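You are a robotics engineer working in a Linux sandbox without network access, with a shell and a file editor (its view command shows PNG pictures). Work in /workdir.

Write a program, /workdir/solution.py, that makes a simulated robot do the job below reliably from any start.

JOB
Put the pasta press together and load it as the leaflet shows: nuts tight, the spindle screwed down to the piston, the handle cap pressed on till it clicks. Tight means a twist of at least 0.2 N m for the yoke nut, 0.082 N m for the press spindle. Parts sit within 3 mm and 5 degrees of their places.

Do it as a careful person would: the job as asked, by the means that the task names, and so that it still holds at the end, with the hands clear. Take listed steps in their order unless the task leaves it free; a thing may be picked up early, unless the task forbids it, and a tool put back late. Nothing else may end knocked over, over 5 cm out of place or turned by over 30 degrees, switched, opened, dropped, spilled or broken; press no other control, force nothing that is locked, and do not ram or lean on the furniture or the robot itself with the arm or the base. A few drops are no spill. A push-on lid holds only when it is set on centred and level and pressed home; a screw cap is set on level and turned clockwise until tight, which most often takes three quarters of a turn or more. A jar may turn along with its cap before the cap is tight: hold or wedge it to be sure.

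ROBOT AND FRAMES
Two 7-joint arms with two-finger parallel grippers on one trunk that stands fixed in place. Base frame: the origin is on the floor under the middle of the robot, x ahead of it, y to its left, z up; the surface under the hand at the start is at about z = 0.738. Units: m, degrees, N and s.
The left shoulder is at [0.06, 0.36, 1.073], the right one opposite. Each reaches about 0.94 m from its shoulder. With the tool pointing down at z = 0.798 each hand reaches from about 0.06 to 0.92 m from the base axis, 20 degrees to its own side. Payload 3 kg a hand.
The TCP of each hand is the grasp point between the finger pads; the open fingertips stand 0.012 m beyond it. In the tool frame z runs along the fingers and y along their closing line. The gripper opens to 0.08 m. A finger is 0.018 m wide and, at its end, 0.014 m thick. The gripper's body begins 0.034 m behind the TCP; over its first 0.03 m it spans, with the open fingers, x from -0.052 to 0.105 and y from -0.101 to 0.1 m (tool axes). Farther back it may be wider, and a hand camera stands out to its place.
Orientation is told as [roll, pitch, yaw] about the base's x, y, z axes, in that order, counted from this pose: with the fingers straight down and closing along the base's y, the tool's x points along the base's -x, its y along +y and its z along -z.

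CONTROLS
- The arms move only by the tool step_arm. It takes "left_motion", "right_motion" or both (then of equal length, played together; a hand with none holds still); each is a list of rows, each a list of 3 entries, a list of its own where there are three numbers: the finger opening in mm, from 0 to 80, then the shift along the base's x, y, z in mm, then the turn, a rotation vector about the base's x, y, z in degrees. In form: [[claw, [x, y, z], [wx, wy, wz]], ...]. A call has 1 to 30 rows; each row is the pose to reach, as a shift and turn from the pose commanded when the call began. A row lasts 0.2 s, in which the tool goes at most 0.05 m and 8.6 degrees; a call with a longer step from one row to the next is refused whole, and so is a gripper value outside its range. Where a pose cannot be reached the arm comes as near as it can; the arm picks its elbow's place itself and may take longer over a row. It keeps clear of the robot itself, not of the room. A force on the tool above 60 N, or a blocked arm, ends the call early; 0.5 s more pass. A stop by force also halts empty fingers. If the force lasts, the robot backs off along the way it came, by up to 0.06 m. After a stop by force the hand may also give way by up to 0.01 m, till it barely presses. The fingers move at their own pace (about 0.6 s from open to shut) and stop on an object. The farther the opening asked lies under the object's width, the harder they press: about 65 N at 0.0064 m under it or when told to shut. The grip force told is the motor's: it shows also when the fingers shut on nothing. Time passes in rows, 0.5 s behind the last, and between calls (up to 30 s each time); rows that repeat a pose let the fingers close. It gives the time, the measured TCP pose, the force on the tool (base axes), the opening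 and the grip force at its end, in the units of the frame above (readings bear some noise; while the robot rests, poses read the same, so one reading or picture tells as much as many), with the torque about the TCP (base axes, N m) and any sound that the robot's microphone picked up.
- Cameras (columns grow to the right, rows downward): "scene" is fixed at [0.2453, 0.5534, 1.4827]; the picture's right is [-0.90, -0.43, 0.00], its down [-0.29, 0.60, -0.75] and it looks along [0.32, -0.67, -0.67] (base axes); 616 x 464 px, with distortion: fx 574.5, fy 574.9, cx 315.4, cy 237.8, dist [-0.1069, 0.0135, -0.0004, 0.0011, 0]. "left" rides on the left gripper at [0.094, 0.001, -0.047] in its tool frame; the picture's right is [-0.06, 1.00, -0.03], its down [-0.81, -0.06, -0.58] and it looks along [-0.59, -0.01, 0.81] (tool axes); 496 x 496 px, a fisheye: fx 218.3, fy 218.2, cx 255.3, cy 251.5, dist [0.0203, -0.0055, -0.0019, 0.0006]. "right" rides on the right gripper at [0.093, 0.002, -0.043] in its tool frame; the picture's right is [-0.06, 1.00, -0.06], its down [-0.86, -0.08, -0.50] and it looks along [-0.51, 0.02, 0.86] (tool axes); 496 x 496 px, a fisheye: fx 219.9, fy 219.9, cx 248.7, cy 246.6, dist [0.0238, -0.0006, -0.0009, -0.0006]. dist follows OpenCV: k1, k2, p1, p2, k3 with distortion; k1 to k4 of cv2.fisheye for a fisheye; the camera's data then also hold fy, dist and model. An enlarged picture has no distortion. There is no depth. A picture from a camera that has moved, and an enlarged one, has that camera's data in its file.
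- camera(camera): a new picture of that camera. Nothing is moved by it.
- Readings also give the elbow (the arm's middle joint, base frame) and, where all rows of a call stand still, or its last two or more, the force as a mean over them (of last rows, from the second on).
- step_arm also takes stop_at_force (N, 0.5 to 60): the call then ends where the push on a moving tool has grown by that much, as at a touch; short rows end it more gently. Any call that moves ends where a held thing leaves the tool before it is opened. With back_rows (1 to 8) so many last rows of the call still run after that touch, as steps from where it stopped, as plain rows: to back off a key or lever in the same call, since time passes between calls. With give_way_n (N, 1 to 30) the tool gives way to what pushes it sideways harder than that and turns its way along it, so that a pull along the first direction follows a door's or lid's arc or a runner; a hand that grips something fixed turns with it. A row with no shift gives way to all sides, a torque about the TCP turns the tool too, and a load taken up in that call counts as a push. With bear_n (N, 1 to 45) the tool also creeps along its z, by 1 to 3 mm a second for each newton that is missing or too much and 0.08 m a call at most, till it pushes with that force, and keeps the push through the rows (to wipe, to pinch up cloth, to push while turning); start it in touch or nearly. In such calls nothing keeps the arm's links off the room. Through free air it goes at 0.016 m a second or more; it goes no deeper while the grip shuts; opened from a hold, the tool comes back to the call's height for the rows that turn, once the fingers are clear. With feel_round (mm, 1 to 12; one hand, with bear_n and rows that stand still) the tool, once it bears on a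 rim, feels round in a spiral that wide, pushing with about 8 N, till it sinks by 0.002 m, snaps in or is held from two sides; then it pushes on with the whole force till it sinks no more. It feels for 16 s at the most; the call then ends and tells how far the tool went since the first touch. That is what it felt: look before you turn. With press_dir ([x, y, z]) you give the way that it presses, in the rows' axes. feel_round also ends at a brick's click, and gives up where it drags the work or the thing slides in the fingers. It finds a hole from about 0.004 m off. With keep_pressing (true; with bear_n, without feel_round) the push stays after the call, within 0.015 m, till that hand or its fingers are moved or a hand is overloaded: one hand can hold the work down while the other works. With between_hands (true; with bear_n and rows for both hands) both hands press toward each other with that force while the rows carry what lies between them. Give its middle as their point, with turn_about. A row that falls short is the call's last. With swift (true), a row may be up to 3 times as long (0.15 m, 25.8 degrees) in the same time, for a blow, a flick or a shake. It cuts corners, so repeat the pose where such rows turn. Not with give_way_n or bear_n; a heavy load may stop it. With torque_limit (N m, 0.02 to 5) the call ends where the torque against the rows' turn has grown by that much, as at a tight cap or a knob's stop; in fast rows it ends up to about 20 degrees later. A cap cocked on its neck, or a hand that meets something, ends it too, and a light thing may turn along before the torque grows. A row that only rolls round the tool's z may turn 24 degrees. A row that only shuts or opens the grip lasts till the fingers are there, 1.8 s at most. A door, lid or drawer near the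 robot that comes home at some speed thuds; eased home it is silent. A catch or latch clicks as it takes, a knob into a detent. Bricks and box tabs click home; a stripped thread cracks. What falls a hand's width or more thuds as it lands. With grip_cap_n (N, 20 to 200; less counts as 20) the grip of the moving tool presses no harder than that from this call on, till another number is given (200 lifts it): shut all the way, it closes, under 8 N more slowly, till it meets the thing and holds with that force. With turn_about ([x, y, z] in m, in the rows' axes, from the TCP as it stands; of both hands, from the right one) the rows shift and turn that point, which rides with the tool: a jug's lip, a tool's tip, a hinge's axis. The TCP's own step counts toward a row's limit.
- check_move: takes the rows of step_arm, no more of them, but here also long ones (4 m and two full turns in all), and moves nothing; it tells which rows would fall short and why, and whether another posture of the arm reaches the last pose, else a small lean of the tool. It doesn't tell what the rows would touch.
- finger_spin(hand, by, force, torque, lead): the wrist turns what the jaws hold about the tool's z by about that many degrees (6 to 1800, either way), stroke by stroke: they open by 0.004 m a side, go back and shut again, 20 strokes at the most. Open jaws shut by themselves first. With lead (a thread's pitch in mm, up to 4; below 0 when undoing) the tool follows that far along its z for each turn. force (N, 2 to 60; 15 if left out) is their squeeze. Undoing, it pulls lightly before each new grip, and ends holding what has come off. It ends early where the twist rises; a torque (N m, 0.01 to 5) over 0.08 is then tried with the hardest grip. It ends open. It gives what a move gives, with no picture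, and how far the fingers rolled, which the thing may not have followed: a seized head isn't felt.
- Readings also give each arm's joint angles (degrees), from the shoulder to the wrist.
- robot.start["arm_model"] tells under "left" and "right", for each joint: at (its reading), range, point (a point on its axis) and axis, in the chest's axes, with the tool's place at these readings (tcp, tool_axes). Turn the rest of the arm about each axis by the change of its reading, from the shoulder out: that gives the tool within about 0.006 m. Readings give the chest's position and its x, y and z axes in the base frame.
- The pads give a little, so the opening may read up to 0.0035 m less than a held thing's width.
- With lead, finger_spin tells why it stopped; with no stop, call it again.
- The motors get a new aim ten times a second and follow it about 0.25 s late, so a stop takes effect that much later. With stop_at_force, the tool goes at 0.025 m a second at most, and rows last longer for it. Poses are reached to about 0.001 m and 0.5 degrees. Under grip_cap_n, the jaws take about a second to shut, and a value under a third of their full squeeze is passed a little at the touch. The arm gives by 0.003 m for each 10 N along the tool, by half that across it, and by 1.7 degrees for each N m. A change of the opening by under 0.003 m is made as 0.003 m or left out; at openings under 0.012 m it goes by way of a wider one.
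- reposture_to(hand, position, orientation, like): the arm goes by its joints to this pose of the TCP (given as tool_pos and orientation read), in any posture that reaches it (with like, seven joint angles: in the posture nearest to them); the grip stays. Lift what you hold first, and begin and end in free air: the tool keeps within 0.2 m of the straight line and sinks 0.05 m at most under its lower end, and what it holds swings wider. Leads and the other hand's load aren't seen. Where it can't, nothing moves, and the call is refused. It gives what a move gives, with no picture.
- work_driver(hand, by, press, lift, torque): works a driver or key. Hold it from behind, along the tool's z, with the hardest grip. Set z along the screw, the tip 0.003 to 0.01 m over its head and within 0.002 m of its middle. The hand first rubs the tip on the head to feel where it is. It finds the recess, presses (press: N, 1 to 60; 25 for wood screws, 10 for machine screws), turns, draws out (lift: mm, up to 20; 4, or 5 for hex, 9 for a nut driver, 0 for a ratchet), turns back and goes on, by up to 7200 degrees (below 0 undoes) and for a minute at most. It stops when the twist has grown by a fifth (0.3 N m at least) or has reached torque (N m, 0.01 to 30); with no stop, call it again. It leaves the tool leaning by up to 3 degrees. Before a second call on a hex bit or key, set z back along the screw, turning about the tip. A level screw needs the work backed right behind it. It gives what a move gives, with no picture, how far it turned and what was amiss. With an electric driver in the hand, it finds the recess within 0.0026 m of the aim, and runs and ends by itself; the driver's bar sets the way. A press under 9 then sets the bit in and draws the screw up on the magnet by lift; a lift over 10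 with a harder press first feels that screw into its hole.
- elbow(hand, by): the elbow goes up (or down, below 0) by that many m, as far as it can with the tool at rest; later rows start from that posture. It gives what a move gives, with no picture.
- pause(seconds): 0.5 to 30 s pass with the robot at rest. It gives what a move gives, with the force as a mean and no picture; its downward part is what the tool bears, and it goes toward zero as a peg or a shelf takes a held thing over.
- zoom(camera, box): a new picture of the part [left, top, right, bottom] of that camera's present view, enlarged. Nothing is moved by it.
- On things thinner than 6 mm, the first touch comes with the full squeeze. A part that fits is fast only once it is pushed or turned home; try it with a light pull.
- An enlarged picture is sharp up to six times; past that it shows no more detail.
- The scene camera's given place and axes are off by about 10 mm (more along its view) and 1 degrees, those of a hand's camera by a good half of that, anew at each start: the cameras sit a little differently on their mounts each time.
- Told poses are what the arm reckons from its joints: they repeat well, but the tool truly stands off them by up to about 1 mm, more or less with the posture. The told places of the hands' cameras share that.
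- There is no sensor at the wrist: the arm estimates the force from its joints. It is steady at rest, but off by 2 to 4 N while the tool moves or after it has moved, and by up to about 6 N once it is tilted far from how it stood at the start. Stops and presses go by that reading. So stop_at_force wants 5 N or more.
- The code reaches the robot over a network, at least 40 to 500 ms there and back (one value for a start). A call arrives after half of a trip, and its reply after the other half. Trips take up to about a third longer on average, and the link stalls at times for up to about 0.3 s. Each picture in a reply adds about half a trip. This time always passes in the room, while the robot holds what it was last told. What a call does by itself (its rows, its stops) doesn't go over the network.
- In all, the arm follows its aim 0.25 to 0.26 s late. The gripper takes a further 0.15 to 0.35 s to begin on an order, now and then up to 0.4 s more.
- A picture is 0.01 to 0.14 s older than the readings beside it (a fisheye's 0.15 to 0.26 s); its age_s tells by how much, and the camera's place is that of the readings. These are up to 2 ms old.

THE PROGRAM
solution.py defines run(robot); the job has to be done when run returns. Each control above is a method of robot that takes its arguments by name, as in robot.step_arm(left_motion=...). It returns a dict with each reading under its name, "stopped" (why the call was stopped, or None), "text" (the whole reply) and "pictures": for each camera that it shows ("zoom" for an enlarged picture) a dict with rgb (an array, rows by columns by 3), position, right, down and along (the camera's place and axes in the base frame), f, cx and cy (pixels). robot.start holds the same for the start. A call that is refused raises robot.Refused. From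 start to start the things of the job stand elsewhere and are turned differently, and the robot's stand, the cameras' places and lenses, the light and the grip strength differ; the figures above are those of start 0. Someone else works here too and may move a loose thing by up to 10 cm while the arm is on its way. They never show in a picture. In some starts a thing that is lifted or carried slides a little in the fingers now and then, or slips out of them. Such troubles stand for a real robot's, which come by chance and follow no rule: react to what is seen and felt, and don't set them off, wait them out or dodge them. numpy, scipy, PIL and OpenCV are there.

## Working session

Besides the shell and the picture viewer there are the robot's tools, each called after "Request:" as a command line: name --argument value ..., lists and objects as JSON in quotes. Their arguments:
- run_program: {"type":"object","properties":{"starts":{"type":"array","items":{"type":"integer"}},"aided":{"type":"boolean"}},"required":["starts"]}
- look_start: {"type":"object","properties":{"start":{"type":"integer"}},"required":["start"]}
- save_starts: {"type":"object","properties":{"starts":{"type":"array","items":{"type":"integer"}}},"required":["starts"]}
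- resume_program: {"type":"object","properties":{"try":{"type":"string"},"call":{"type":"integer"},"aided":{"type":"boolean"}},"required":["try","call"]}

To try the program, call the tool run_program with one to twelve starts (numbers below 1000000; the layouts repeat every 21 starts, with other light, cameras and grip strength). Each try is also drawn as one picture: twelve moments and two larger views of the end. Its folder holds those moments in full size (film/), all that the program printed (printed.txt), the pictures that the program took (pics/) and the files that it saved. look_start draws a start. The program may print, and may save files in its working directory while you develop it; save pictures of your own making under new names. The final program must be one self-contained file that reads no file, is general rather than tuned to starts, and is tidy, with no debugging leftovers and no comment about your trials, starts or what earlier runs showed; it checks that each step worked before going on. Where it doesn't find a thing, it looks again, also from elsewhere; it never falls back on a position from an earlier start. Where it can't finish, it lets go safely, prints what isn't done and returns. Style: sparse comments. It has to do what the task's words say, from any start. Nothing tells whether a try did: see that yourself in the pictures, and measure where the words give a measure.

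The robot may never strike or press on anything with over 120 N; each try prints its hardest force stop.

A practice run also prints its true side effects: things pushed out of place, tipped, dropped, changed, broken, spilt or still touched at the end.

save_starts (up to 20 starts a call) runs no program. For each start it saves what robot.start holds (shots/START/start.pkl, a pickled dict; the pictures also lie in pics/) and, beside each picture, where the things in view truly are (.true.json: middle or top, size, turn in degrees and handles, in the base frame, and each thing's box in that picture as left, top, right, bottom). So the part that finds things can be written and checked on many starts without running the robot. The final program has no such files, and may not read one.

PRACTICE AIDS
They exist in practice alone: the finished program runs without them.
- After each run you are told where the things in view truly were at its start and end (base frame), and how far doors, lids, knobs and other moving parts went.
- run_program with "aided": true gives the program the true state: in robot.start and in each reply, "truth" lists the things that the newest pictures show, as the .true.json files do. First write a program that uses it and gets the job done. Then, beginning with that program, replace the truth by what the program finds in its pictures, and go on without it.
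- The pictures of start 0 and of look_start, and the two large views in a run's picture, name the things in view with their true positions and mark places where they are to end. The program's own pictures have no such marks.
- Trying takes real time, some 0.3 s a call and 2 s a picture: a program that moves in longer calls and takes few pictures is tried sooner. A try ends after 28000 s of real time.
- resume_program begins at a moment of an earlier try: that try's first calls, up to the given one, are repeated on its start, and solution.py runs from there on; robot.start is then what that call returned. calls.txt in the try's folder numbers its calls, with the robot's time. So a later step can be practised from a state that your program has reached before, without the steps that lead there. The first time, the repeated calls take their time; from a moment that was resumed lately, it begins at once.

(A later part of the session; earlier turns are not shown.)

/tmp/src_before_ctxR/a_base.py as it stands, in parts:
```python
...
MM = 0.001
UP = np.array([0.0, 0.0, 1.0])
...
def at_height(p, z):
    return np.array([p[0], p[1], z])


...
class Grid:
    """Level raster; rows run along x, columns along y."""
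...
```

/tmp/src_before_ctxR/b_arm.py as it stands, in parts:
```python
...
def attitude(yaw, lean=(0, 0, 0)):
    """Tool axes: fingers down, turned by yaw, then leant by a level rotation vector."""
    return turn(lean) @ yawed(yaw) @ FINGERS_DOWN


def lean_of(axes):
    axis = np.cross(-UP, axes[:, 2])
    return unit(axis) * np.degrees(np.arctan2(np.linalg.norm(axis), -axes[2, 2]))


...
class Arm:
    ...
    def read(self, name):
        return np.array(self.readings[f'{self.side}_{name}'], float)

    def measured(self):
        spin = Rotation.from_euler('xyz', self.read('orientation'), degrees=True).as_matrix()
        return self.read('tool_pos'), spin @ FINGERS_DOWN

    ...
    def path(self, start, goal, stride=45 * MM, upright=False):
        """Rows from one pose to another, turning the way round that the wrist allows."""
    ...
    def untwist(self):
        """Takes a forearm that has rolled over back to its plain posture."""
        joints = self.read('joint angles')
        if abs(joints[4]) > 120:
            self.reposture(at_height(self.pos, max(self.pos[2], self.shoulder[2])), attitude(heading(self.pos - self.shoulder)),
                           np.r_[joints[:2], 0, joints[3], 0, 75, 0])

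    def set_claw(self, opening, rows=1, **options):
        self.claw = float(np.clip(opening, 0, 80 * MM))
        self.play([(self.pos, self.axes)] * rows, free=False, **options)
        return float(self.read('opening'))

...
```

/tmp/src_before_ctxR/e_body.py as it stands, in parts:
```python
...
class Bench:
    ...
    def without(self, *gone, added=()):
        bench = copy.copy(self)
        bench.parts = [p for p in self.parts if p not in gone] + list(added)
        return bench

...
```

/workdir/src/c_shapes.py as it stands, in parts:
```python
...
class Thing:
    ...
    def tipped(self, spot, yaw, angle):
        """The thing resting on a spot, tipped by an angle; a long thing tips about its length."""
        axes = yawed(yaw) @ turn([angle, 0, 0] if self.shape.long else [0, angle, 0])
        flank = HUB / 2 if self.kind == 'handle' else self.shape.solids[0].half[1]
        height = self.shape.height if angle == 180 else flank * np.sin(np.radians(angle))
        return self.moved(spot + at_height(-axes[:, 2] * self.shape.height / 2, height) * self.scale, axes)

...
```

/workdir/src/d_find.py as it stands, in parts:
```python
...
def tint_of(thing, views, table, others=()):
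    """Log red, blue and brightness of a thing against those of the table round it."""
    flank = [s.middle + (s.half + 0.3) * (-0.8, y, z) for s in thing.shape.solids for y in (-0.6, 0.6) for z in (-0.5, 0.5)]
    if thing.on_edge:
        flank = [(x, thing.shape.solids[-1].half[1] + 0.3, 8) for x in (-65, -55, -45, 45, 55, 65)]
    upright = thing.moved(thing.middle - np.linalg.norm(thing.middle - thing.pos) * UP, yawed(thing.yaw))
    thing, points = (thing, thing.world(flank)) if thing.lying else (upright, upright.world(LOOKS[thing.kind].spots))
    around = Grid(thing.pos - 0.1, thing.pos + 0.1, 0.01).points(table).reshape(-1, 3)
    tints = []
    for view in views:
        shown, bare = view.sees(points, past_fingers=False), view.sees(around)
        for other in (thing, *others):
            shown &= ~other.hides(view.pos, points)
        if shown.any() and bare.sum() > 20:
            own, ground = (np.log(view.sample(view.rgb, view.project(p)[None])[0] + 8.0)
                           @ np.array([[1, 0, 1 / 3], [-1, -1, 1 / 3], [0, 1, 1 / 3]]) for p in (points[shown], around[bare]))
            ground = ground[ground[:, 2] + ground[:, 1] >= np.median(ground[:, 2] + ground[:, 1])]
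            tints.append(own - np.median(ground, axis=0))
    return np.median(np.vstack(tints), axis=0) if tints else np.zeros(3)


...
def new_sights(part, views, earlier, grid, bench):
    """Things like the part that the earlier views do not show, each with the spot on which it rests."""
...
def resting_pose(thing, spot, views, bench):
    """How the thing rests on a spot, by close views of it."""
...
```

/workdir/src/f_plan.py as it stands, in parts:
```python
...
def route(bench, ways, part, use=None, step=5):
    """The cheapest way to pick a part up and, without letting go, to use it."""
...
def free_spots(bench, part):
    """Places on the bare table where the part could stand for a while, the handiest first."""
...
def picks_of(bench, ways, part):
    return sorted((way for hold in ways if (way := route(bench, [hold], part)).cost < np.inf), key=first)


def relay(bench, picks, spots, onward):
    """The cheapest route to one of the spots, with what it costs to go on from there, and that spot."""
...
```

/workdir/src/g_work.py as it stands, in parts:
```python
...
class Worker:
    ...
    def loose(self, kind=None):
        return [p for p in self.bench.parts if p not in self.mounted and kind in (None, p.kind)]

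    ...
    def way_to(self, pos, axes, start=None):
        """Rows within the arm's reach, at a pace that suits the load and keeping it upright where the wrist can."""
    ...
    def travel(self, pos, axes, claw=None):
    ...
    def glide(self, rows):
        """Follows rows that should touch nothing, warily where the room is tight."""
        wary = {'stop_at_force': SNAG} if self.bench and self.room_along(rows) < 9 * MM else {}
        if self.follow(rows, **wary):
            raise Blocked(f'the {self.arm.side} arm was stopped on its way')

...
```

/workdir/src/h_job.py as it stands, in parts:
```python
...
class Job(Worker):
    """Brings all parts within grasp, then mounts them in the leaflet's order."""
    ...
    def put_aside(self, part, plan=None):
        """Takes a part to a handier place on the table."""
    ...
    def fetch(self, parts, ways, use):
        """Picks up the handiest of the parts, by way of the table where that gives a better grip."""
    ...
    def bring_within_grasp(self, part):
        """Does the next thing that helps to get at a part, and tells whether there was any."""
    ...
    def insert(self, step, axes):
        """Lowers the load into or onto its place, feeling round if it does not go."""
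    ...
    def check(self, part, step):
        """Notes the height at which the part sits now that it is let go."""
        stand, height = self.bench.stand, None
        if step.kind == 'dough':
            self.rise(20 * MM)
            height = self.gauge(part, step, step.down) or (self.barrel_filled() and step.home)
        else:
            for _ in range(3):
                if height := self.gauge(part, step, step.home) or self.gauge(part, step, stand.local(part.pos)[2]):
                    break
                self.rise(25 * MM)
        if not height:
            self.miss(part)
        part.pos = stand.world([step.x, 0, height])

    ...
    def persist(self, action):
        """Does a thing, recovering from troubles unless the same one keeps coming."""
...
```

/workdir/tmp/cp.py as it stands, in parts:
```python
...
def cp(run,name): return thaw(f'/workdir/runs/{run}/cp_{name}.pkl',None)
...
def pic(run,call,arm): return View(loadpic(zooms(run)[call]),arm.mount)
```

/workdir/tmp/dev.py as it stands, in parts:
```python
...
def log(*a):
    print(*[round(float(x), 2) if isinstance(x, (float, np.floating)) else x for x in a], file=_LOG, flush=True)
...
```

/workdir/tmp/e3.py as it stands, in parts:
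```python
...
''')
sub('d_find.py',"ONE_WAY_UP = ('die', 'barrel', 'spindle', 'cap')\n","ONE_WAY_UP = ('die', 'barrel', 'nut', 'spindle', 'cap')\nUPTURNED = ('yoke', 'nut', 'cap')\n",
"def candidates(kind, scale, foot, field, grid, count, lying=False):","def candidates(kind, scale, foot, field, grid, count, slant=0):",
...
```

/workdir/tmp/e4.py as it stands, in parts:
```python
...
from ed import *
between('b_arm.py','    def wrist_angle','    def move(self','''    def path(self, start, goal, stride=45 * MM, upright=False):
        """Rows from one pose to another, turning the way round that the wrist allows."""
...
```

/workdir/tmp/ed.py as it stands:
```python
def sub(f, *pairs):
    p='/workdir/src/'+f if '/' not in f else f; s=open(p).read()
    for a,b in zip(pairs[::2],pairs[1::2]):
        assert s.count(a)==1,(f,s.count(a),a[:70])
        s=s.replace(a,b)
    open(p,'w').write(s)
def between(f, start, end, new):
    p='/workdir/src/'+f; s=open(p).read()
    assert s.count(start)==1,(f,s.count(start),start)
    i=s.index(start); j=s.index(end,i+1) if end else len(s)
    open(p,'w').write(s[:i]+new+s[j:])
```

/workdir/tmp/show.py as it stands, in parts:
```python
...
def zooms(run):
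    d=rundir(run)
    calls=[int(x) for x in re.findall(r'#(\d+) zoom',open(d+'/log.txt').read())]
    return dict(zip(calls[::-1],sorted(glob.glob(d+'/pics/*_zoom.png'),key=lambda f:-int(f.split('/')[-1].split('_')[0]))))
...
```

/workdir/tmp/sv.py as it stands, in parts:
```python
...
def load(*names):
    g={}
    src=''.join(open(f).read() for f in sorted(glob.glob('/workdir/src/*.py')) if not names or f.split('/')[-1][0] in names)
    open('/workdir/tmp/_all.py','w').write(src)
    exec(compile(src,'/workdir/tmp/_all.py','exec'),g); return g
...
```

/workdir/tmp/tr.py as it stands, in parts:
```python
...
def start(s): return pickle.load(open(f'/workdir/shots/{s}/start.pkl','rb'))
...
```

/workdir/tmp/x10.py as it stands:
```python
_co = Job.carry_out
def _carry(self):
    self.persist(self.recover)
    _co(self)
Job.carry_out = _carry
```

```bash
cd /workdir && C=1100 tmp/ev 054_start97; N=10 W=130 tmp/lg 054_start97 ROLL 99999; tmp/build 053_start92 trouble329 tmp/x10.py
```

```text
 poses [(90, 0.69), (90, 0.69), (0, 0.44)] leaning 90 0.71 [0.03 89.97 0. ] -4.32|FOUND handle 90 [638.79 5.72 758.11] -82.69 1.06 0.69|ROLL handle 1.84 0 68|stock handle [10.78 10.5 -11.34] 1.23| poses [(0, 1.33), (90, 0.46), (90, 0.45)] leaning 0 1.35 [-0.06 0.07 89.91] 0.37|FOUND handle 0 [656.84 17.11 754.33] 91.78 1.0 1.33|STUCK []
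PICK handle 10.4 left 0 0 [656.84 17.11 746.77]|sight handle [0.27 -0.33] 0.11 0.44 1.0|opening 22.5 22.68|in hand handle [0.06 -0.27 -0.38] -0.19 0.4 0|guide [-0.06 0.11 0.01] 0.0 0.25|foot [-0.8 -0.19 296.56] 296.5 False|gauge handle [-0.2 0.23 296.88] 296.5 0.59
PICK cap 5.12 left 0 0 [557.02 230.44 746.77]|sight cap [0.45 -0.11] 0.0 0.54 1.0|opening 19.7 20.79|in hand cap [0.1 -0.25 -0.06] 0.27 0.51 0|guide [-0.3 0.15 0.02] 0.0 0.61|foot [-0.07 -0.37 314.32] 314 True|gauge cap [-0.08 0.01 313.34] 312.5 0.52
ROLL handle 1.84 0 68
 #1088 t2330 l 1r c80 [0. 0. 0.] -> [658.1 6.5 1156.4] F [0.4 1.8 0. ] o 79.9 g 0.1
 #1089 t2335 l 19r c80 [-16.7 -65.2 0.1] -> [641.1 -58.8 1156.8] F [-0.6 1.3 0.4] o 79.9 g 0.0
 #1090 t2336 l reposture_to -> [641.3 -58.5 1156.9] F [-0.4 1.1 -0.4] o 79.9 g 0.1
 #1091 t2339 l 10r c0 [0. 0. -354.7] -> [641.5 -58.6 802.4] F [-1.1 0.5 0. ] o 0.0 g 48.2
 #1092 t2343 l 18r c0 [-0. -0. -30.1] S18 -> [642.5 -58.8 775. ] F [-0.7 2.5 5.1] o 0.0 g 48.2
 #1093 t2347 l 15r c0 [24.8 3.2 0. ] S18 -> [665.8 -56.2 774.8] F [-2.7 0. 5.3] o 0.0 g 47.6
 #1094 t2350 l 11r c0 [0. 0. 40.] S18 -> [666.6 -55.8 811.6] F [-1.7 1.1 -0.6] o 0.0 g 48.2
 #1095 t2352 l 7r c0 [0. 0. 224.8] -> [666.2 -55. 1036.6] F [-0.5 1.7 -0.2] o 0.0 g 48.5
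 #1096 t2356 l 18r c0 [-44.9 51.6 0. ] -> [621.6 -3.7 1036.8] F [0.7 0.9 1. ] o 0.0 g 48.3
CHECKPOINT trouble329 call 329
```

Request:
resume_program --try "053_start92" --call 329

```text
start 92: the simulator could not run this start; take another
```

Request:
resume_program --try "053_start92" --call 329

```text
start 92: the program ran to its end; ended at 2655 s after 791 calls; force stops 0; side effects: none; picture: runs/056_start92/film.png
truly, at the start (base frame, m): bronze die middle [0.599, -0.197, 0.748], turned -176.0 degrees; press barrel middle [0.701, 0.077, 0.787], turned -56.0 degrees; roll of stiff dough middle [0.541, 0.049, 0.773], turned 6.0 degrees; press piston middle [0.793, 0.007, 0.758], turned -126.0 degrees; press pillar middle [0.814, -0.235, 0.814], turned -120.0 degrees; press pillar middle [0.777, -0.295, 0.814], turned 60.0 degrees; press yoke middle [0.819, 0.254, 0.752], turned -53.0 degrees; press handle middle [0.826, -0.152, 0.748], turned -29.0 degrees; yoke nut middle [0.634, -0.277, 0.748], turned -16.0 degrees; yoke nut middle [0.619, -0.045, 0.748], turned -53.0 degrees; press spindle middle [0.778, -0.36, 0.809], turned 11.0 degrees; handle cap middle [0.597, -0.365, 0.749], turned 139.0 degrees; sauce pot lid middle [0.504, 0.243, 0.754], turned -95.0 degrees; sauce pot middle [0.528, 0.322, 0.76], turned -79.0 degrees; hard cheese cube middle [0.597, 0.205, 0.761], turned -121.0 degrees; hard cheese cube middle [0.625, 0.249, 0.761], turned -129.0 degrees
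truly, at the end (base frame, m): bronze die middle [0.729, -0.111, 0.818], turned 153.0 degrees; press barrel middle [0.728, -0.111, 0.863], turned -51.0 degrees; roll of stiff dough middle [0.728, -0.111, 0.858], turned -50.0 degrees; press piston middle [0.728, -0.112, 0.91], turned -127.0 degrees; press pillar middle [0.719, -0.056, 0.878], turned -150.0 degrees; press pillar middle [0.738, -0.167, 0.878], turned 48.0 degrees; press yoke middle [0.729, -0.111, 0.953], turned -81.0 degrees; press handle middle [0.729, -0.111, 1.028], turned -41.0 degrees; yoke nut middle [0.738, -0.167, 0.965], turned 66.0 degrees; yoke nut middle [0.719, -0.055, 0.965], turned 152.0 degrees; press spindle middle [0.729, -0.111, 0.986], turned -133.0 degrees; handle cap middle [0.729, -0.111, 1.045], turned -176.0 degrees
The pasta press is put together and loaded.
```

```bash
cd /workdir && C=1500 tmp/ev 056_start92; tmp/sm 056 400; grep -n "zoom\|FOUND" runs/056_start92/log.txt | grep -B4 -m1 FOUND | cut -c1-40
```

```text
SET DOWN pillar [500. -95.52 740.04]|in hand pillar [-0.38 0.07 0.03] -0.05 0.57 0|foot [0.58 0.02 -0. ]|sight pillar [-0.62 -0.42] 0.0 0.49 1.0| poses [(0, 1.23), (90, 0.5), (90, 0.48)] leaning 0 1.25 [0.36 0.17 89.6 ] -0.24|FOUND handle 0 [743.09 -116.59 747.6 ] 174.12 1.03 1.23|STUCK ['handle']|raking budget left 59 18.74|RAKE handle [('r', 0, 0, 0)]
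PICK pillar 1.88 right 0 0 [499.96 -95.74 740.04]|sight pillar [0.26 0.07] 0.0 0.51 1.0|opening 16.7 17.0
 PUSH handle 0, 0, 0.034) 9.8 174.12 4.0|in hand pillar [0.08 -0.2 0.16] -0.0 0.62 0|sight handle [0.06 0.01] -0.08 0.44 0.21|sight handle [0.5 -3.17] 0.05 0.36 0.13|sight handle [14.9 -5.59] 1.06 0.35 0.09|sight handle [1.28 6.47] -5.17 0.31 0.08| poses [(0, 1.23), (90, 0.47), (90, 0.44)] leaning 0 1.23 [0.16 -0.15 89.78] -0.16|FOUND handle 0 [707.84 -113.15 747.6 ] 174.69 1.03 1.23|SET DOWN pillar [500. -95.52 740.04]|in hand pillar [-0.53 -0.13 -0.1 ] -0.03 0.58 0|foot [0.13 0.29 -0.16]|sight pillar [-0.22 -0.23] 0.0 0.49 1.0|STUCK []
PICK die 32.28 left 35 0 [598.93 -197.37 740.04]|sight die [0.26 -0.35] 0.0 0.69 1.0|opening 44.0 45.33|in hand die [-0.26 -0.48 0.03] 0.05 0.72 0|guide [-0.89 0.03 -0.16] 0.0 0.45|foot [-0.28 -0.19 73.73] 74 True|gauge die [-0.4 -0.06 74.06] 74 0.52
PICK barrel 10.75 right 0 0 [701.22 77.08 740.04]|sight barrel [0.35 -0.16] 0.0 0.68 1.0|opening 47.4 47.22|in hand barrel [0.37 0.38 -0.07] 0.06 0.72 0|guide [-0.48 0.51 0.09] 0.0 0.47|foot [0.15 -0.03 79.8 ] 80 True|gauge barrel [-0.07 0.29 
92: F(han 0 1.23) | F(han 0 1.23)
305:  #530 zoom
312:  #538 zoom
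318:  #544 zoom
322:  #549 zoom
324:FOUND handle 0 [ 743.09 -116.59  747
```

```bash
cd /workdir && C=900 tmp/ev 053_start77 505 575; echo; C=1300 tmp/ev 053_start78 695 800; echo;  N=22 W=130 tmp/lg 053_start77 520 543
```

```text
opening 37.6 38.58|in hand piston [0.24 -0.35 0.52] -0.0 0.52 0|guide [-0.99 -1.06 0.02] 0.0 0.67|foot [0.04 -0.24 160.88] 160.5 True|gauge piston [-0.02 -0.11 161.21] 160 0.18|gauge piston [-0.01 -0.05 161.49] 160.88 0.18|gauge piston [0.09 -0.03 160.65] 160 0.15|gauge piston [0.03 -0.06 161.38] 160.88 0.18|gauge piston [0.04 -0.04 160.35] 160 0.16|gauge piston [-0. -0.07 161.37] 160.88 0.19|TROUBLE the piston is not where it was|ON PLACE? piston [-0.7 -1.08 160.91] 1.37
PICK pillar 11.6 right 0 0 [439.88 29.92 737.65]|sight pillar [0.08 0.34] 0.0 0.64 1.0

sight spindle [-0.18 1.92] 0.0 0.34 1.0|opening 26.2 27.25|in hand spindle [1.89 0.35 18.89] 0.14 0.27 3|in hand spindle [-2.43 -0.26 5.74] -0.39 0.44 1|TROUBLE the spindle has shifted in the fingers|SET DOWN spindle [520. 26.24 743.5 ]|in hand spindle [-0.45 0.17 0.13] -0.18 0.46 0|foot [0.34 -0.07 -1.67]|sight spindle [-0.29 1.26] 0.0 0.43 1.0
PICK spindle 3.87 left 0 0 [520.05 27.43 743.5 ]|sight spindle [-0.13 0.28] 0.0 0.41 1.0|opening 26.6 27.25|in hand spindle [0.78 0.42 12.43] 0.06 0.53 2|guide [0.22 -0.12 0.01] 0.0 0.61|foot [0.74 0.6 219.31] 224 True|gauge spindle [0.03 -0.1 212.64] 213.31 0.29|gauge spindle [0.04 -0.2 206.62] 206.64 0.27|gauge spindle [0.04 -0.18 200.56] 200.62 0.26|gauge spindle [-0.08 -0.07 198.83] 198.5 0.39|gauge spindle [-0.07 -0.09 198.69] 198.5 0.35|square ends 3.22 0.51
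PICK handle 9.48 left 0 0 [470.51 190.78 743.5 ]|sight handle [0.11 -0.36] -0.04 0.58 1.0|opening 23.4 23.36|in hand handle [-0.33 0.1 -0.31] -0.05 0.5 0|guide [0.02 0.16 -0. ] 0.0 0.32

 #520 t981 r 22r c0 [-0. 0. -23.] S7 -> [674.3 21.4 936.6] F [0.7 1. 0.7] o 37.6 g 44.9 TOUCH
 #521 t983 r 5r c0 [0. 0. -5.] -> [674.3 21.5 936.1] F [-2.1 -2.1 8.6] o 37.6 g 45.3
 #522 t985 r 5r c0 [-0.3 -0.3 -5. ] -> [674.1 21.7 934. ] F [-3.9 -2.6 13.5] o 37.6 g 44.7
 #523 t987 r 5r c0 [-0.6 -0.4 -5. ] -> [673.8 21.3 931.5] F [-2.6 -1.6 16.2] o 37.6 g 45.3
 #524 t989 r 5r c0 [-0.4 0. -5. ] -> [673.9 21.5 930.3] F [-4.5 -3. 24.4] o 37.6 g 44.8
 #525 t990 r 5r c0 [-0.7 -0.4 -5. ] -> [674. 21.4 925.6] F [-2.9 -2.4 22.4] o 37.6 g 45.0
 #526 t992 r 4r c0 [-0.4 -0.4 -2.1] -> [673.9 21.4 924. ] F [0.2 -0.2 22.3] o 37.6 g 44.8
 #527 t993 r 3r c0 [0. 0. -0.5] -> [673.9 21.4 923.9] F [0.3 -0.1 22.1] o 37.6 g 44.3
 #528 t996 r 7r c0 [2. 1.5 14.8] -> [674.1 21.5 923.9] F [0.8 -0.1 0.5] o 37.6 g 44.9
foot [0.04 -0.24 160.88] 160.5 True
 #529 t998 r 4r c55 [0. 0. 0.] -> [674. 21.5 923.8] F [1.2 0.5 0.2] o 54.4 g 0.1
 #530 t1000 r 8r c55 [0. 0. 29.5] S18 -> [673.9 21.4 953.3] F [-0.5 0.5 0.5] o 54.4 g 0.0
gauge piston [-0.02 -0.11 161.21] 160 0.18
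gauge piston [-0.01 -0.05 161.49] 160.88 0.18
 #534 t1005 r 8r c55 [0. 0. 25.] S18 -> [674. 21.5 978.1] F [-0.9 0.9 0.1] o 54.4 g 0.1
gauge piston [0.09 -0.03 160.65] 160 0.15
gauge piston [0.03 -0.06 161.38] 160.88 0.18
 #538 t1009 r 8r c55 [0. 0. 25.] S18 -> [673.6 21.1 1003.3] F [-0.3 1.3 -0.9] o 54.4 g 0.1
gauge piston [0.04 -0.04 160.35] 160 0.16
gauge piston [-0. -0.07 161.37] 160.88 0.19
 #542 t1014 r 7r c55 [0. 0. 25.] S18 -> [673.5 20.9 1028.4] F [-1.4 1.5 -0.7] o 54.4 g 0.1
TROUBLE <run_path>.Trouble: the piston is not where it was
```

```bash
cd /workdir && cat > tmp/x11.py <<'E'
def _carry(self):
    rng = np.random.default_rng(3)
    part = self.loose('yoke')[0]
    edges = 0
    for trial in range(9):
        def drop():
            ways = [h for h in self.ways(part) if not h.site and abs(h.tilt) < 11]
            self.fetch([part], ways, lambda p: None)
            arm = self.arm
            spot = next(free_spots(self.bench.without(part), part)).pos
            axes = attitude(90 * arm.sign, (0, -rng.uniform(58, 72), 0))
            self.travel(at_height(spot, self.bench.table + 0.14), axes)
            log('DROP', trial, arm.measured()[0], lean_of(arm.measured()[1]))
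            self.load = None
            arm.set_claw(80 * MM, rows=3)
            self.glide(self.way_to(arm.pos - 0.03 * UP, attitude(90 * arm.sign, (0, -20, 0))))
            part.pos, part.axes = spot, np.eye(3)
            self.astray.append(part)
        self.persist(drop)
        self.persist(self.recover)
Job.carry_out = _carry
E
tmp/build 053_start93 survey tmp/x11.py
```

```text
CHECKPOINT survey call 118
```

Request:
resume_program --try "053_start93" --call 118

```text
start 93: the program ran to its end; ended at 350 s after 106 calls; force stops 0; side effects: none; picture: runs/057_start93/film.png
truly, at the start (base frame, m): bronze die middle [0.668, 0.237, 0.743], turned -71.0 degrees; press barrel middle [0.726, 0.135, 0.785], turned 119.0 degrees; roll of stiff dough middle [0.726, 0.019, 0.77], turned 125.0 degrees; press piston middle [0.723, 0.259, 0.754], turned 117.0 degrees; press pillar middle [0.756, -0.071, 0.813], turned 55.0 degrees; press pillar middle [0.775, -0.139, 0.813], turned 162.0 degrees; press yoke middle [0.742, 0.39, 0.748], turned 83.0 degrees; press handle middle [0.558, 0.039, 0.743], turned -90.0 degrees; yoke nut middle [0.452, 0.271, 0.743], turned 77.0 degrees; yoke nut middle [0.688, -0.135, 0.743], turned -114.0 degrees; press spindle middle [0.798, -0.169, 0.808], turned -150.0 degrees; handle cap middle [0.467, -0.096, 0.745], turned -168.0 degrees; sauce pot lid middle [0.524, 0.464, 0.749], turned -86.0 degrees; sauce pot middle [0.454, 0.523, 0.754], turned -127.0 degrees; hard cheese cube middle [0.625, 0.478, 0.756], turned -65.0 degrees; hard cheese cube middle [0.653, 0.431, 0.756], turned -57.0 degrees
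truly, at the end (base frame, m): bronze die middle [0.668, 0.237, 0.743], turned -71.0 degrees; press barrel middle [0.726, 0.135, 0.785], turned 119.0 degrees; roll of stiff dough middle [0.726, 0.019, 0.77], turned 125.0 degrees; press piston middle [0.723, 0.259, 0.754], turned 117.0 degrees; press pillar middle [0.756, -0.071, 0.813], turned 55.0 degrees; press pillar middle [0.775, -0.139, 0.813], turned 162.0 degrees; press yoke middle [0.509, 0.089, 0.748], turned -88.0 degrees; press handle middle [0.558, 0.039, 0.743], turned -90.0 degrees; yoke nut middle [0.452, 0.271, 0.743], turned 77.0 degrees; yoke nut middle [0.688, -0.135, 0.743], turned -114.0 degrees; press spindle middle [0.798, -0.169, 0.808], turned -150.0 degrees; handle cap middle [0.467, -0.096, 0.745], turned -168.0 degrees; sauce pot middle [0.454, 0.523, 0.754], turned -127.0 degrees
Not done: die, barrel, dough, piston, pillar, pillar, yoke, nut, nut, spindle, handle, cap; the yoke cannot be gripped where it is.
```

```bash
cd /workdir && C=1000 tmp/ev 057_start93
```

```text
PICK yoke 8.15 left 0 0 [742.98 390.32 734.94]|sight yoke [-0.37 -0.04] -0.09 0.55 1.0|opening 35.7 35.92|DROP 0 [0.38 0.09 0.87] [0.16 -59.3 0. ]|stock yoke [129.91 -0.44 0. ] 0.92| poses [(0, 0.79), (180, 0.43), (90, 0.03), (90, 0.03)] leaning 0 0.83 [-0. -0.08 89.92] 1.0|FOUND yoke 0 [509.4 88.97 747.91] 91.49 0.95 0.79|TROUBLE the yoke cannot be gripped where it is|TROUBLE the yoke cannot be gripped where it is|TROUBLE the yoke cannot be gripped where it is|TROUBLE the yoke cannot be gripped where it is|TROUBLE the yoke cannot be gripped where it is|TROUBLE the yoke cannot be gripped where it is|TROUBLE the yoke cannot be gripped where it is|TROUBLE the yoke cannot be gripped where it is
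```

```bash
cd /workdir && python - <<'E'
import sys; sys.path.insert(0,'tmp')
from ed import *
sub('/workdir/tmp/x11.py',"""            self.fetch([part], ways, lambda p: None)
""","""            for _ in range(3):
                if route(self.bench.without(part), ways, part).cost > 25:
                    self.bring_within_grasp(part)
            self.fetch([part], ways, lambda p: None)
""","spot = next(free_spots(self.bench.without(part), part)).pos","spot = np.array([0.40, 0.15, self.bench.table])",
"rng.uniform(58, 72)","rng.uniform(35, 60)","self.bench.table + 0.14","self.bench.table + rng.uniform(0.09, 0.14)",
"    edges = 0\n","""    h = self.loose('handle')[0]
    there = h.tipped(np.array([0.52, -0.25, self.bench.table]), 0, 0)
    self.persist(lambda: self.put_aside(h, relay(self.bench.without(h), picks_of(self.bench.without(h), self.ways(h), h), [there], lambda t: 0)))
""")
E
tmp/build 053_start93 survey tmp/x11.py
```

```text
CHECKPOINT survey call 118
```

Request:
resume_program --try "053_start93" --call 118

```text
start 93: the program ran to its end; ended at 1667 s after 874 calls; force stops 0; side effects: none; picture: runs/058_start93/film.png
truly, at the start (base frame, m): bronze die middle [0.668, 0.237, 0.743], turned -71.0 degrees; press barrel middle [0.726, 0.135, 0.785], turned 119.0 degrees; roll of stiff dough middle [0.726, 0.019, 0.77], turned 125.0 degrees; press piston middle [0.723, 0.259, 0.754], turned 117.0 degrees; press pillar middle [0.756, -0.071, 0.813], turned 55.0 degrees; press pillar middle [0.775, -0.139, 0.813], turned 162.0 degrees; press yoke middle [0.742, 0.39, 0.748], turned 83.0 degrees; press handle middle [0.558, 0.039, 0.743], turned -90.0 degrees; yoke nut middle [0.452, 0.271, 0.743], turned 77.0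 degrees; yoke nut middle [0.688, -0.135, 0.743], turned -114.0 degrees; press spindle middle [0.798, -0.169, 0.808], turned -150.0 degrees; handle cap middle [0.467, -0.096, 0.745], turned -168.0 degrees; sauce pot lid middle [0.524, 0.464, 0.749], turned -86.0 degrees; sauce pot middle [0.454, 0.523, 0.754], turned -127.0 degrees; hard cheese cube middle [0.625, 0.478, 0.756], turned -65.0 degrees; hard cheese cube middle [0.653, 0.431, 0.756], turned -57.0 degrees
truly, at the end (base frame, m): bronze die middle [0.668, 0.237, 0.743], turned -71.0 degrees; press barrel middle [0.726, 0.135, 0.785], turned 119.0 degrees; roll of stiff dough middle [0.726, 0.019, 0.77], turned 125.0 degrees; press piston middle [0.723, 0.259, 0.754], turned 117.0 degrees; press pillar middle [0.756, -0.071, 0.813], turned 55.0 degrees; press pillar middle [0.775, -0.139, 0.813], turned 162.0 degrees; press yoke middle [0.381, 0.15, 0.753], turned 88.0 degrees; press handle middle [0.52, -0.25, 0.743], turned 0.0 degrees; yoke nut middle [0.452, 0.271, 0.743], turned 77.0 degrees; yoke nut middle [0.688, -0.135, 0.743], turned -114.0 degrees; press spindle middle [0.798, -0.169, 0.808], turned -150.0 degrees; handle cap middle [0.46, -0.091, 0.745], turned -169.0 degrees; sauce pot middle [0.454, 0.523, 0.754], turned -127.0 degrees
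Not done: die, barrel, dough, piston, pillar, pillar, yoke, nut, nut, spindle, handle, cap; the yoke is nowhere to be seen.
```

```bash
cd /workdir && grep -E "DROP|FOUND|poses|ROLL|TROUBLE|stock yoke|CHECKPOINT tr" runs/058_start93/log.txt | sed 's/  */ /g' | cut -c1-140 | tail -32; grep "fallen? yoke" runs/058_start93/log.txt | sed 's/  */ /g'| sort -k10 -n | awk '$NF>0.15' | tail -8
```

```text
TROUBLE <run_path>.Blocked: the left arm was stopped on its way
CHECKPOINT trouble170 call 170
TROUBLE <run_path>.Blocked: the left arm was stopped on its way
CHECKPOINT trouble173 call 173
TROUBLE <run_path>.Blocked: the left arm was stopped on its way
CHECKPOINT trouble176 call 176
 poses [(180, 0.75), (0, 0.35), (90, 0.03), (90, 0.02)] leaning 180 0.99 [ 0.02 -6.8 -83.2 ] -1.98
FOUND yoke 180 [309.38 149.76 747.91] 80.25 0.45 0.75
TROUBLE <run_path>.Trouble: a part slipped out of the fingers
CHECKPOINT trouble280 call 280
stock yoke [ 20.24 -115.54 -255.12] 0.8
 poses [(0, 0.86), (180, 0.61), (90, 0.03), (90, 0.02)] leaning 0 0.92 [ 0.2 0.12 89.77] 0.99
FOUND yoke 0 [ 487.04 -114.47 747.91] 39.56 0.95 0.86
DROP 1 [0.4 0.15 0.85] [ 0. -54.9 0. ]
stock yoke [-11.85 -6.92 0. ] 0.85
 poses [(0, 0.84), (180, 0.39), (90, 0.02), (90, 0.02)] leaning 0 0.86 [ 0.15 0.37 89.6 ] 0.59
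FOUND yoke 0 [388.32 143.25 747.91] 68.75 0.95 0.84
DROP 2 [0.4 0.15 0.85] [ -0.07 -37.4 0. ]
stock yoke [ 1.95 -1.38 0. ] 0.8
 poses [(0, 0.82), (180, 0.48), (90, 0.03), (90, 0.03)] leaning 0 0.84 [ 0.1 -0.3 89.69] 0.58
FOUND yoke 0 [401.89 148.68 747.91] 89.17 0.95 0.82
DROP 3 [0.4 0.15 0.83] [ 0.08 -46.9 0. ]
 poses [(180, 0.3), (0, 0.17), (90, 0.06), (90, 0.04)] leaning 180 0.43 [ 0.53 -14.32 -75.67] 1.11
FOUND yoke 180 [385.92 149.99 752.31] 89.93 0.25 0.43
TROUBLE <run_path>.Lost: the yoke is nowhere to be seen
CHECKPOINT trouble733 call 733
 poses [(180, 0.29), (0, 0.17), (90, 0.06), (90, 0.04)] leaning 180 0.57 [ -0.26 16.05 -73.95] 3.26
FOUND yoke 180 [375.5 149.77 754.75] 89.92 0.25 0.57
TROUBLE <run_path>.Trouble: the yoke is not where it was
CHECKPOINT trouble810 call 810
TROUBLE <run_path>.Lost: the yoke is nowhere to be seen
CHECKPOINT trouble980 call 980
 fallen? yoke 0 0 [379.5 150.5 747.91] 87.0 0.41 0.25
 fallen? yoke 0 0 [379.5 150.5 747.91] 87.0 0.41 0.25
 fallen? yoke 0 0 [553.19 -60.54 747.91] 39.0 0.26 0.25
 fallen? yoke 0 0 [309. 171.5 747.91] 81.0 0.41 0.29
 fallen? yoke 0 0 [306. 150.5 747.91] 81.0 0.55 0.45
 fallen? yoke 0 0 [ 487.19 -114.54 747.91] 39.0 0.64 0.8
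 fallen? yoke 0 0 [402. 149. 747.91] 90.0 0.75 0.8
 fallen? yoke 0 0 [388.5 144.5 747.91] 69.0 0.73 0.85
```

```bash
cd /workdir && python - <<'E'
import sys; sys.path.insert(0,'tmp')
from ed import *
sub('d_find.py',
"        flank = [(x, thing.shape.solids[-1].half[1] + 0.3, 8) for x in (-65, -55, -45, 45, 55, 65)]",
"        flank = [(x, 18 if thing.kind == 'yoke' else 8.3, 8) for x in (-65, -55, -45, 45, 55, 65)]")
E
N=4 W=150 tmp/lg 058_start93 169 173; grep "zoom\|FOUND\|DROP 3" runs/058_start93/log.txt | sed -n '/DROP 3/,$p' | cut -c1-14 | tr -d ' ' | sed 's/zoom//' | tr '\n' ' ' | cut -c1-600
cat > tmp/t16.py <<'E'
from cp import *
import re
j=cp('058_start93','trouble733'); arm=j.arms[0]
part=j.loose('yoke')[0]
L=open('/workdir/runs/058_start93/log.txt').read(); L=L[L.index('DROP 3'):]
calls=[int(x) for x in re.findall(r'#(\d+) zoom',L[:L.index('FOUND')])]
views=[pic('058_start93',c,arm) for c in calls[:4]]
c=np.array([0.4,0.15,j.bench.table])
for t,s in new_sights(part,views,j.surveyed,Grid(c-0.22,c+0.22,1.5*MM),j.bench.without(part)): print('SIGHT',t.slant,t.middle,t.yaw,t.score); break
views=[pic('058_start93',c,arm) for c in calls[-4:]]
s=resting_pose(t,s,views,j.bench.without(part)); print(s.slant,s.middle,s.yaw,s.score)
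part.pos,part.axes=s.pos,s.axes
w=route(j.bench.without(part),j.ways(part),part); print(w.cost,w.hold.site,w.hold.tilt)
E
python tmp/t16.py | grep -v "fallen.* 0.0$\|fallen.* 0.0[0-9]$"
```

```text
 #169 t246 l 6r c80 [0. 0. 157.9] -> [399.4 150. 1024. ] F [0.3 1.7 0.2] o 79.8 g 0.0
 #170 t248 l 12r c80 [-17.3 -9.7 0.5] -> [391.2 144.6 1024.3] F [1.2 2. 0. ] o 79.8 g 0.0
TROUBLE <run_path>.Blocked: the left arm was stopped on its way
CHECKPOINT trouble170 call 170
DROP3[0.40 #555 #561 #567 #573 #581 #587 #593 #599 FOUNDyoke180 #606 #612 #617 #623 #629 #635 #640 #646 #652 #658 #664 #677 #683 #689 #695 #701 #707 #713 #718 #723 #728 #733 #747 #753 #759 #765 #773 #779 #785 #791 FOUNDyoke180 #806 #825 #831 #837 #843 #850 #857 #863 #869 #875 #881 #886 #892 #898 #904 #910 #922 #928 #934 #940 #946 #952 #958 #963 #969 #975 #980 #987 
  fallen? yoke 0 0 [379.5  150.5  747.91] 87.0 0.41 0.25
  fallen? yoke 0 90 [376.5 152.  752.6] -88.0 0.5 0.66
  fallen? yoke 0 90 [387.  150.5 752.6] 88.0 0.5 0.59
  fallen? yoke 0 90 [376.5 125.  752.6] -88.0 0.4 0.45
  fallen? yoke 0 90 [376.5  87.5 752.6] 80.0 0.3 0.1
  fallen? yoke 80 0 [595.5   36.5  827.72] 6.0 0.11 0.2
SIGHT 90 [0.38 0.15 0.75] -89.82669608254811 0.6581167734098391
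  poses [(90, 0.59), (90, 0.45), (180, 0.29), (0, 0.17)] leaning 90 0.65 [ 0.07 89.93  0.  ] 2.0
90 [0.38 0.15 0.75] -90.03572916567921 0.5875979722147233
3.176954271618599 45 0
```

```bash
cd /workdir && SW=1 N=22 W=230 tmp/lg 058_start93 163 180 | sed -E 's/ F \[[^]]*\]//; s/ Mz [-0-9.]+ o [0-9.]+ g [0-9.]+//'; grep -n "sw " tmp/dev.py | cut -c1-400
```

```text
 #163 t234 l reposture_to -> [428.8 170.6 839.8] sw 27/-124/-110
 #164 t236 l 5r c0 [-28.5 -20.1 -0. ] -> [400.3 149.9 840.3] sw 27/-122/-120
 #165 t237 l 1r c0 [-0.1 0. -3.2] -> [399.8 150.2 836.9] sw 28/-124/-119
DROP 0 [0.4 0.15 0.84] [-0.13 -37.3 0. ]
 #166 t239 l 3r c80 [0. 0. 0.] -> [399.9 150.3 836.3] sw 28/-124/-119
 #167 t240 l 5r c80 [0. 0. -30.] -> [400. 150.4 807. ] sw 36/-102/-146
 #168 t244 l 14r c80 [0. 0. 60.] S18 -> [399.8 150.5 866.2] sw 20/-71/-177
 #169 t246 l 6r c80 [0. 0. 157.9] -> [399.4 150. 1024. ] sw 59/-38/-209
 #170 t248 l 12r c80 [-17.3 -9.7 0.5] -> [391.2 144.6 1024.3] sw 322/-82/-209
TROUBLE <run_path>.Blocked: the left arm was stopped on its way
CHECKPOINT trouble170 call 170
 #171 t251 l 15r c80 [0. 0. 60.] S18 -> [390.6 144.2 1084.5] sw 318/-74/-209
 #172 t252 l 1r c80 [0. 0. 0.] -> [390.6 144.2 1084.5] sw 318/-74/-209
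 #173 t253 l 8r c80 [-8.5 -3.9 -0.1] -> [389.3 143.8 1085.1] sw 313/-76/-209
TROUBLE <run_path>.Blocked: the left arm was stopped on its way
CHECKPOINT trouble173 call 173
 #174 t257 l 15r c80 [0. 0. 60.] S18 -> [389.9 143.5 1144.8] sw 307/-70/-209
 #175 t258 l 1r c80 [0. 0. 0.] -> [389.9 143.5 1144.8] sw 307/-70/-209
 #176 t259 l 8r c80 [-7.2 -3.1 0.1] -> [387.7 143. 1145.6] sw 296/-72/-209
TROUBLE <run_path>.Blocked: the left arm was stopped on its way
CHECKPOINT trouble176 call 176
 #177 t262 l 15r c80 [0. 0. 60.] S18 -> [387.7 142.3 1205.9] sw 285/-68/-209
```

```bash
cd /workdir && python - <<'E'
import sys; sys.path.insert(0,'tmp')
from ed import *
sub('b_arm.py',
'''        """Takes a forearm that has rolled over back to its plain posture."""
''','''        """Takes an arm that has wound itself up back to its plain posture."""
''',"        if abs(joints[4]) > 120:","        if abs(joints[2]) > 50 or abs(joints[4]) > 120 or np.abs(joints[6] - self.model['range'][6]).min() < 2:")
E
tail -2 runs/058_start93/calls.txt | cut -c1-100; grep -n "^ *733" runs/058_start93/calls.txt | cut -c1-100; cat > tmp/x12.py <<'E'
def _carry(self):
    self.persist(self.recover)
Job.carry_out = _carry
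E
tmp/build 058_start93 trouble733 tmp/x12.py; ls runs/058_start93/views.pkl; python -c "
import pickle; s=pickle.load(open('shots/0/start.pkl','rb')); print([s['arm_model'][k]['range'] for k in ('left','right')])"
```

```text
991 1665.8 s reposture_to
992 1666.7 s step_arm
733:733 1201.6 s zoom
CHECKPOINT trouble733 call 733
runs/058_start93/views.pkl
[[[-164.0, 164.0], [-99.0, 99.0], [-164.0, 164.0], [6.0, 174.0], [-164.0, 164.0], [-33.0, 179.0], [-209.0, 119.0]], [[-164.0, 164.0], [-99.0, 99.0], [-164.0, 164.0], [6.0, 174.0], [-164.0, 164.0], [-33.0, 179.0], [-209.0, 119.0]]]
```

Request:
resume_program --try "058_start93" --call 733

```text
start 93: the program ran to its end; ended at 1317 s after 70 calls; force stops 1, the hardest at 60 N; side effects: none; picture: runs/059_start93/film.png
truly, at the start (base frame, m): bronze die middle [0.668, 0.237, 0.743], turned -71.0 degrees; press barrel middle [0.726, 0.135, 0.785], turned 119.0 degrees; roll of stiff dough middle [0.726, 0.019, 0.77], turned 125.0 degrees; press piston middle [0.723, 0.259, 0.754], turned 117.0 degrees; press pillar middle [0.756, -0.071, 0.813], turned 55.0 degrees; press pillar middle [0.775, -0.139, 0.813], turned 162.0 degrees; press yoke middle [0.742, 0.39, 0.748], turned 83.0 degrees; press handle middle [0.558, 0.039, 0.743], turned -90.0 degrees; yoke nut middle [0.452, 0.271, 0.743], turned 77.0 degrees; yoke nut middle [0.688, -0.135, 0.743], turned -114.0 degrees; press spindle middle [0.798, -0.169, 0.808], turned -150.0 degrees; handle cap middle [0.467, -0.096, 0.745], turned -168.0 degrees; sauce pot lid middle [0.524, 0.464, 0.749], turned -86.0 degrees; sauce pot middle [0.454, 0.523, 0.754], turned -127.0 degrees; hard cheese cube middle [0.625, 0.478, 0.756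], turned -65.0 degrees; hard cheese cube middle [0.653, 0.431, 0.756], turned -57.0 degrees
truly, at the end (base frame, m): bronze die middle [0.668, 0.237, 0.743], turned -71.0 degrees; press barrel middle [0.726, 0.135, 0.785], turned 119.0 degrees; roll of stiff dough middle [0.726, 0.019, 0.77], turned 125.0 degrees; press piston middle [0.723, 0.259, 0.754], turned 117.0 degrees; press pillar middle [0.756, -0.071, 0.813], turned 55.0 degrees; press pillar middle [0.775, -0.139, 0.813], turned 162.0 degrees; press yoke middle [0.273, 0.151, 0.748], turned -90.0 degrees; press handle middle [0.52, -0.25, 0.743], turned 0.0 degrees; yoke nut middle [0.452, 0.271, 0.743], turned 77.0 degrees; yoke nut middle [0.688, -0.135, 0.743], turned -114.0 degrees; press spindle middle [0.798, -0.169, 0.808], turned -150.0 degrees; handle cap middle [0.467, -0.096, 0.745], turned -168.0 degrees; sauce pot middle [0.454, 0.523, 0.754], turned -127.0 degrees
The pasta press is put together and loaded.
```

```bash
cd /workdir && C=700 tmp/ev 059_start93; N=10 W=190 tmp/lg 059_start93 ROLL 99999
```

```text
stock yoke [-127.31 1.34 0. ] 0.9| poses [(0, 0.77), (180, 0.4), (90, 0.29), (90, 0.26)] leaning 0 0.8 [-0.25 -0.4 89.53] 0.84|FOUND yoke 0 [273.11 151.37 747.91] 89.71 0.95 0.77
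```

```bash
cd /workdir && SW=1 N=9 W=200 tmp/lg 059_start93;  SW=1 N=4 W=200 tmp/lg 058_start93 729 735; grep -n "stopped" runs/059_start93/log.txt | cut -c1-220
```

```text
 #734 t1207 r 15r c80 [0. 0. 60.] S18 -> [527.1 -1.1 1140. ] F [-2.3 -0.9 0.2] Mz -0.18 o 80.1 g 0.1 sw 1/-0/108
 #735 t1208 r 1r c80 [0. 0. 9.8] -> [526.8 -1. 1150. ] F [-0.2 -0.1 -0.9] Mz -0.29 o 80.1 g 0.2 sw -0/-0/108
 #736 t1212 r 15r c80 [-197.3 -498.9 0. ] -> [329.4 -500.2 1149.6] F [0.2 -1.1 0.9] Mz -0.14 o 80.1 g 0.0 sw -225/-31/6
 #737 t1214 r reposture_to -> [330.2 -500.3 1149.5] F [0.8 0.8 1.8] Mz -0.04 o 80.1 g 0.0 sw -99/-13/-14
 #738 t1215 r reposture_to -> [329.8 -500. 1149.6] F [-0.9 -1. 1.4] Mz -0.01 o 80.1 g 0.1 sw -5/-0/-27
 #739 t1216 r 1r c80 [0.2 0.1 0.1] -> [329.7 -500.1 1149.5] F [-0.9 -1. 1.3] Mz -0.01 o 80.1 g 0.0 sw -5/-0/-27
 #740 t1217 l 1r c80 [0. 0. 0.] -> [329.9 500.1 1150.4] F [0.1 0.6 1.1] Mz -0.26 o 80.1 g 0.0 sw 5/-1/-27
 #741 t1220 l 12r c80 [52.4 -359.5 -0.1] -> [382.2 140.4 1149.9] F [0.3 0.2 1.3] Mz -0.16 o 80.1 g 0.1 sw -179/29/36
 #742 t1221 l reposture_to -> [382.4 141.1 1150.7] F [0.3 0.7 1.8] Mz -0.24 o 80.1 g 0.0 sw -73/12/51
 #729 t1196 r 1r c80 [0. 0. 0.] -> [447.4 -21.2 1079.8] F [-1.2 1.1 0.9] Mz -0.02 o 79.8 g 0.1 sw -1/-14/52
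 #730 t1200 r 13r c80 [80. 20. 0.] -> [528. -1.3 1080. ] F [-0.3 -1.3 0.5] Mz -0.17 o 79.8 g 0.0 sw 1/0/107
 #731 t1200 r 1r c80 [-0.1 0. -0. ] -> [527.9 -1.2 1080.2] F [-0.3 -1.3 0.6] Mz -0.17 o 79.8 g 0.1 sw 1/0/107
stock piston [-0.01 0. 0. ] 1.03
```

```bash
cd /workdir && sed -i 's/rng.uniform(35, 60)/rng.uniform(43, 51)/; s/rng.uniform(0.09, 0.14)/rng.uniform(0.085, 0.10)/; s/spot = np.array(\[0.40, 0.15/spot = np.array([0.46, 0.12/' tmp/x11.py && tmp/build 053_start93 survey tmp/x11.py
```

```text
CHECKPOINT survey call 118
```

Request:
resume_program --try "053_start93" --call 118

```text
start 93: the program ran to its end; ended at 2448 s after 1284 calls; force stops 0; side effects: none; picture: runs/060_start93/film.png
truly, at the start (base frame, m): bronze die middle [0.668, 0.237, 0.743], turned -71.0 degrees; press barrel middle [0.726, 0.135, 0.785], turned 119.0 degrees; roll of stiff dough middle [0.726, 0.019, 0.77], turned 125.0 degrees; press piston middle [0.723, 0.259, 0.754], turned 117.0 degrees; press pillar middle [0.756, -0.071, 0.813], turned 55.0 degrees; press pillar middle [0.775, -0.139, 0.813], turned 162.0 degrees; press yoke middle [0.742, 0.39, 0.748], turned 83.0 degrees; press handle middle [0.558, 0.039, 0.743], turned -90.0 degrees; yoke nut middle [0.452, 0.271, 0.743], turned 77.0 degrees; yoke nut middle [0.688, -0.135, 0.743], turned -114.0 degrees; press spindle middle [0.798, -0.169, 0.808], turned -150.0 degrees; handle cap middle [0.467, -0.096, 0.745], turned -168.0 degrees; sauce pot lid middle [0.524, 0.464, 0.749], turned -86.0 degrees; sauce pot middle [0.454, 0.523, 0.754], turned -127.0 degrees; hard cheese cube middle [0.625, 0.478, 0.756], turned -65.0 degrees; hard cheese cube middle [0.653, 0.431,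 0.756], turned -57.0 degrees
truly, at the end (base frame, m): bronze die middle [0.668, 0.237, 0.743], turned -71.0 degrees; press barrel middle [0.726, 0.135, 0.785], turned 119.0 degrees; roll of stiff dough middle [0.726, 0.019, 0.77], turned 125.0 degrees; press piston middle [0.723, 0.259, 0.754], turned 117.0 degrees; press pillar middle [0.334, 0.05, 0.743], turned 106.0 degrees; press pillar middle [0.775, -0.139, 0.813], turned 162.0 degrees; press yoke middle [0.4, 0.119, 0.75], turned 93.0 degrees; press handle middle [0.52, -0.25, 0.743], turned 0.0 degrees; yoke nut middle [0.452, 0.271, 0.743], turned 77.0 degrees; yoke nut middle [0.688, -0.135, 0.743], turned -114.0 degrees; press spindle middle [0.798, -0.169, 0.808], turned -150.0 degrees; handle cap middle [0.467, -0.096, 0.745], turned -168.0 degrees; sauce pot middle [0.454, 0.523, 0.754], turned -127.0 degrees
Not done: die, barrel, dough, piston, pillar, pillar, yoke, nut, nut, spindle, handle, cap; the yoke is nowhere to be seen.
```

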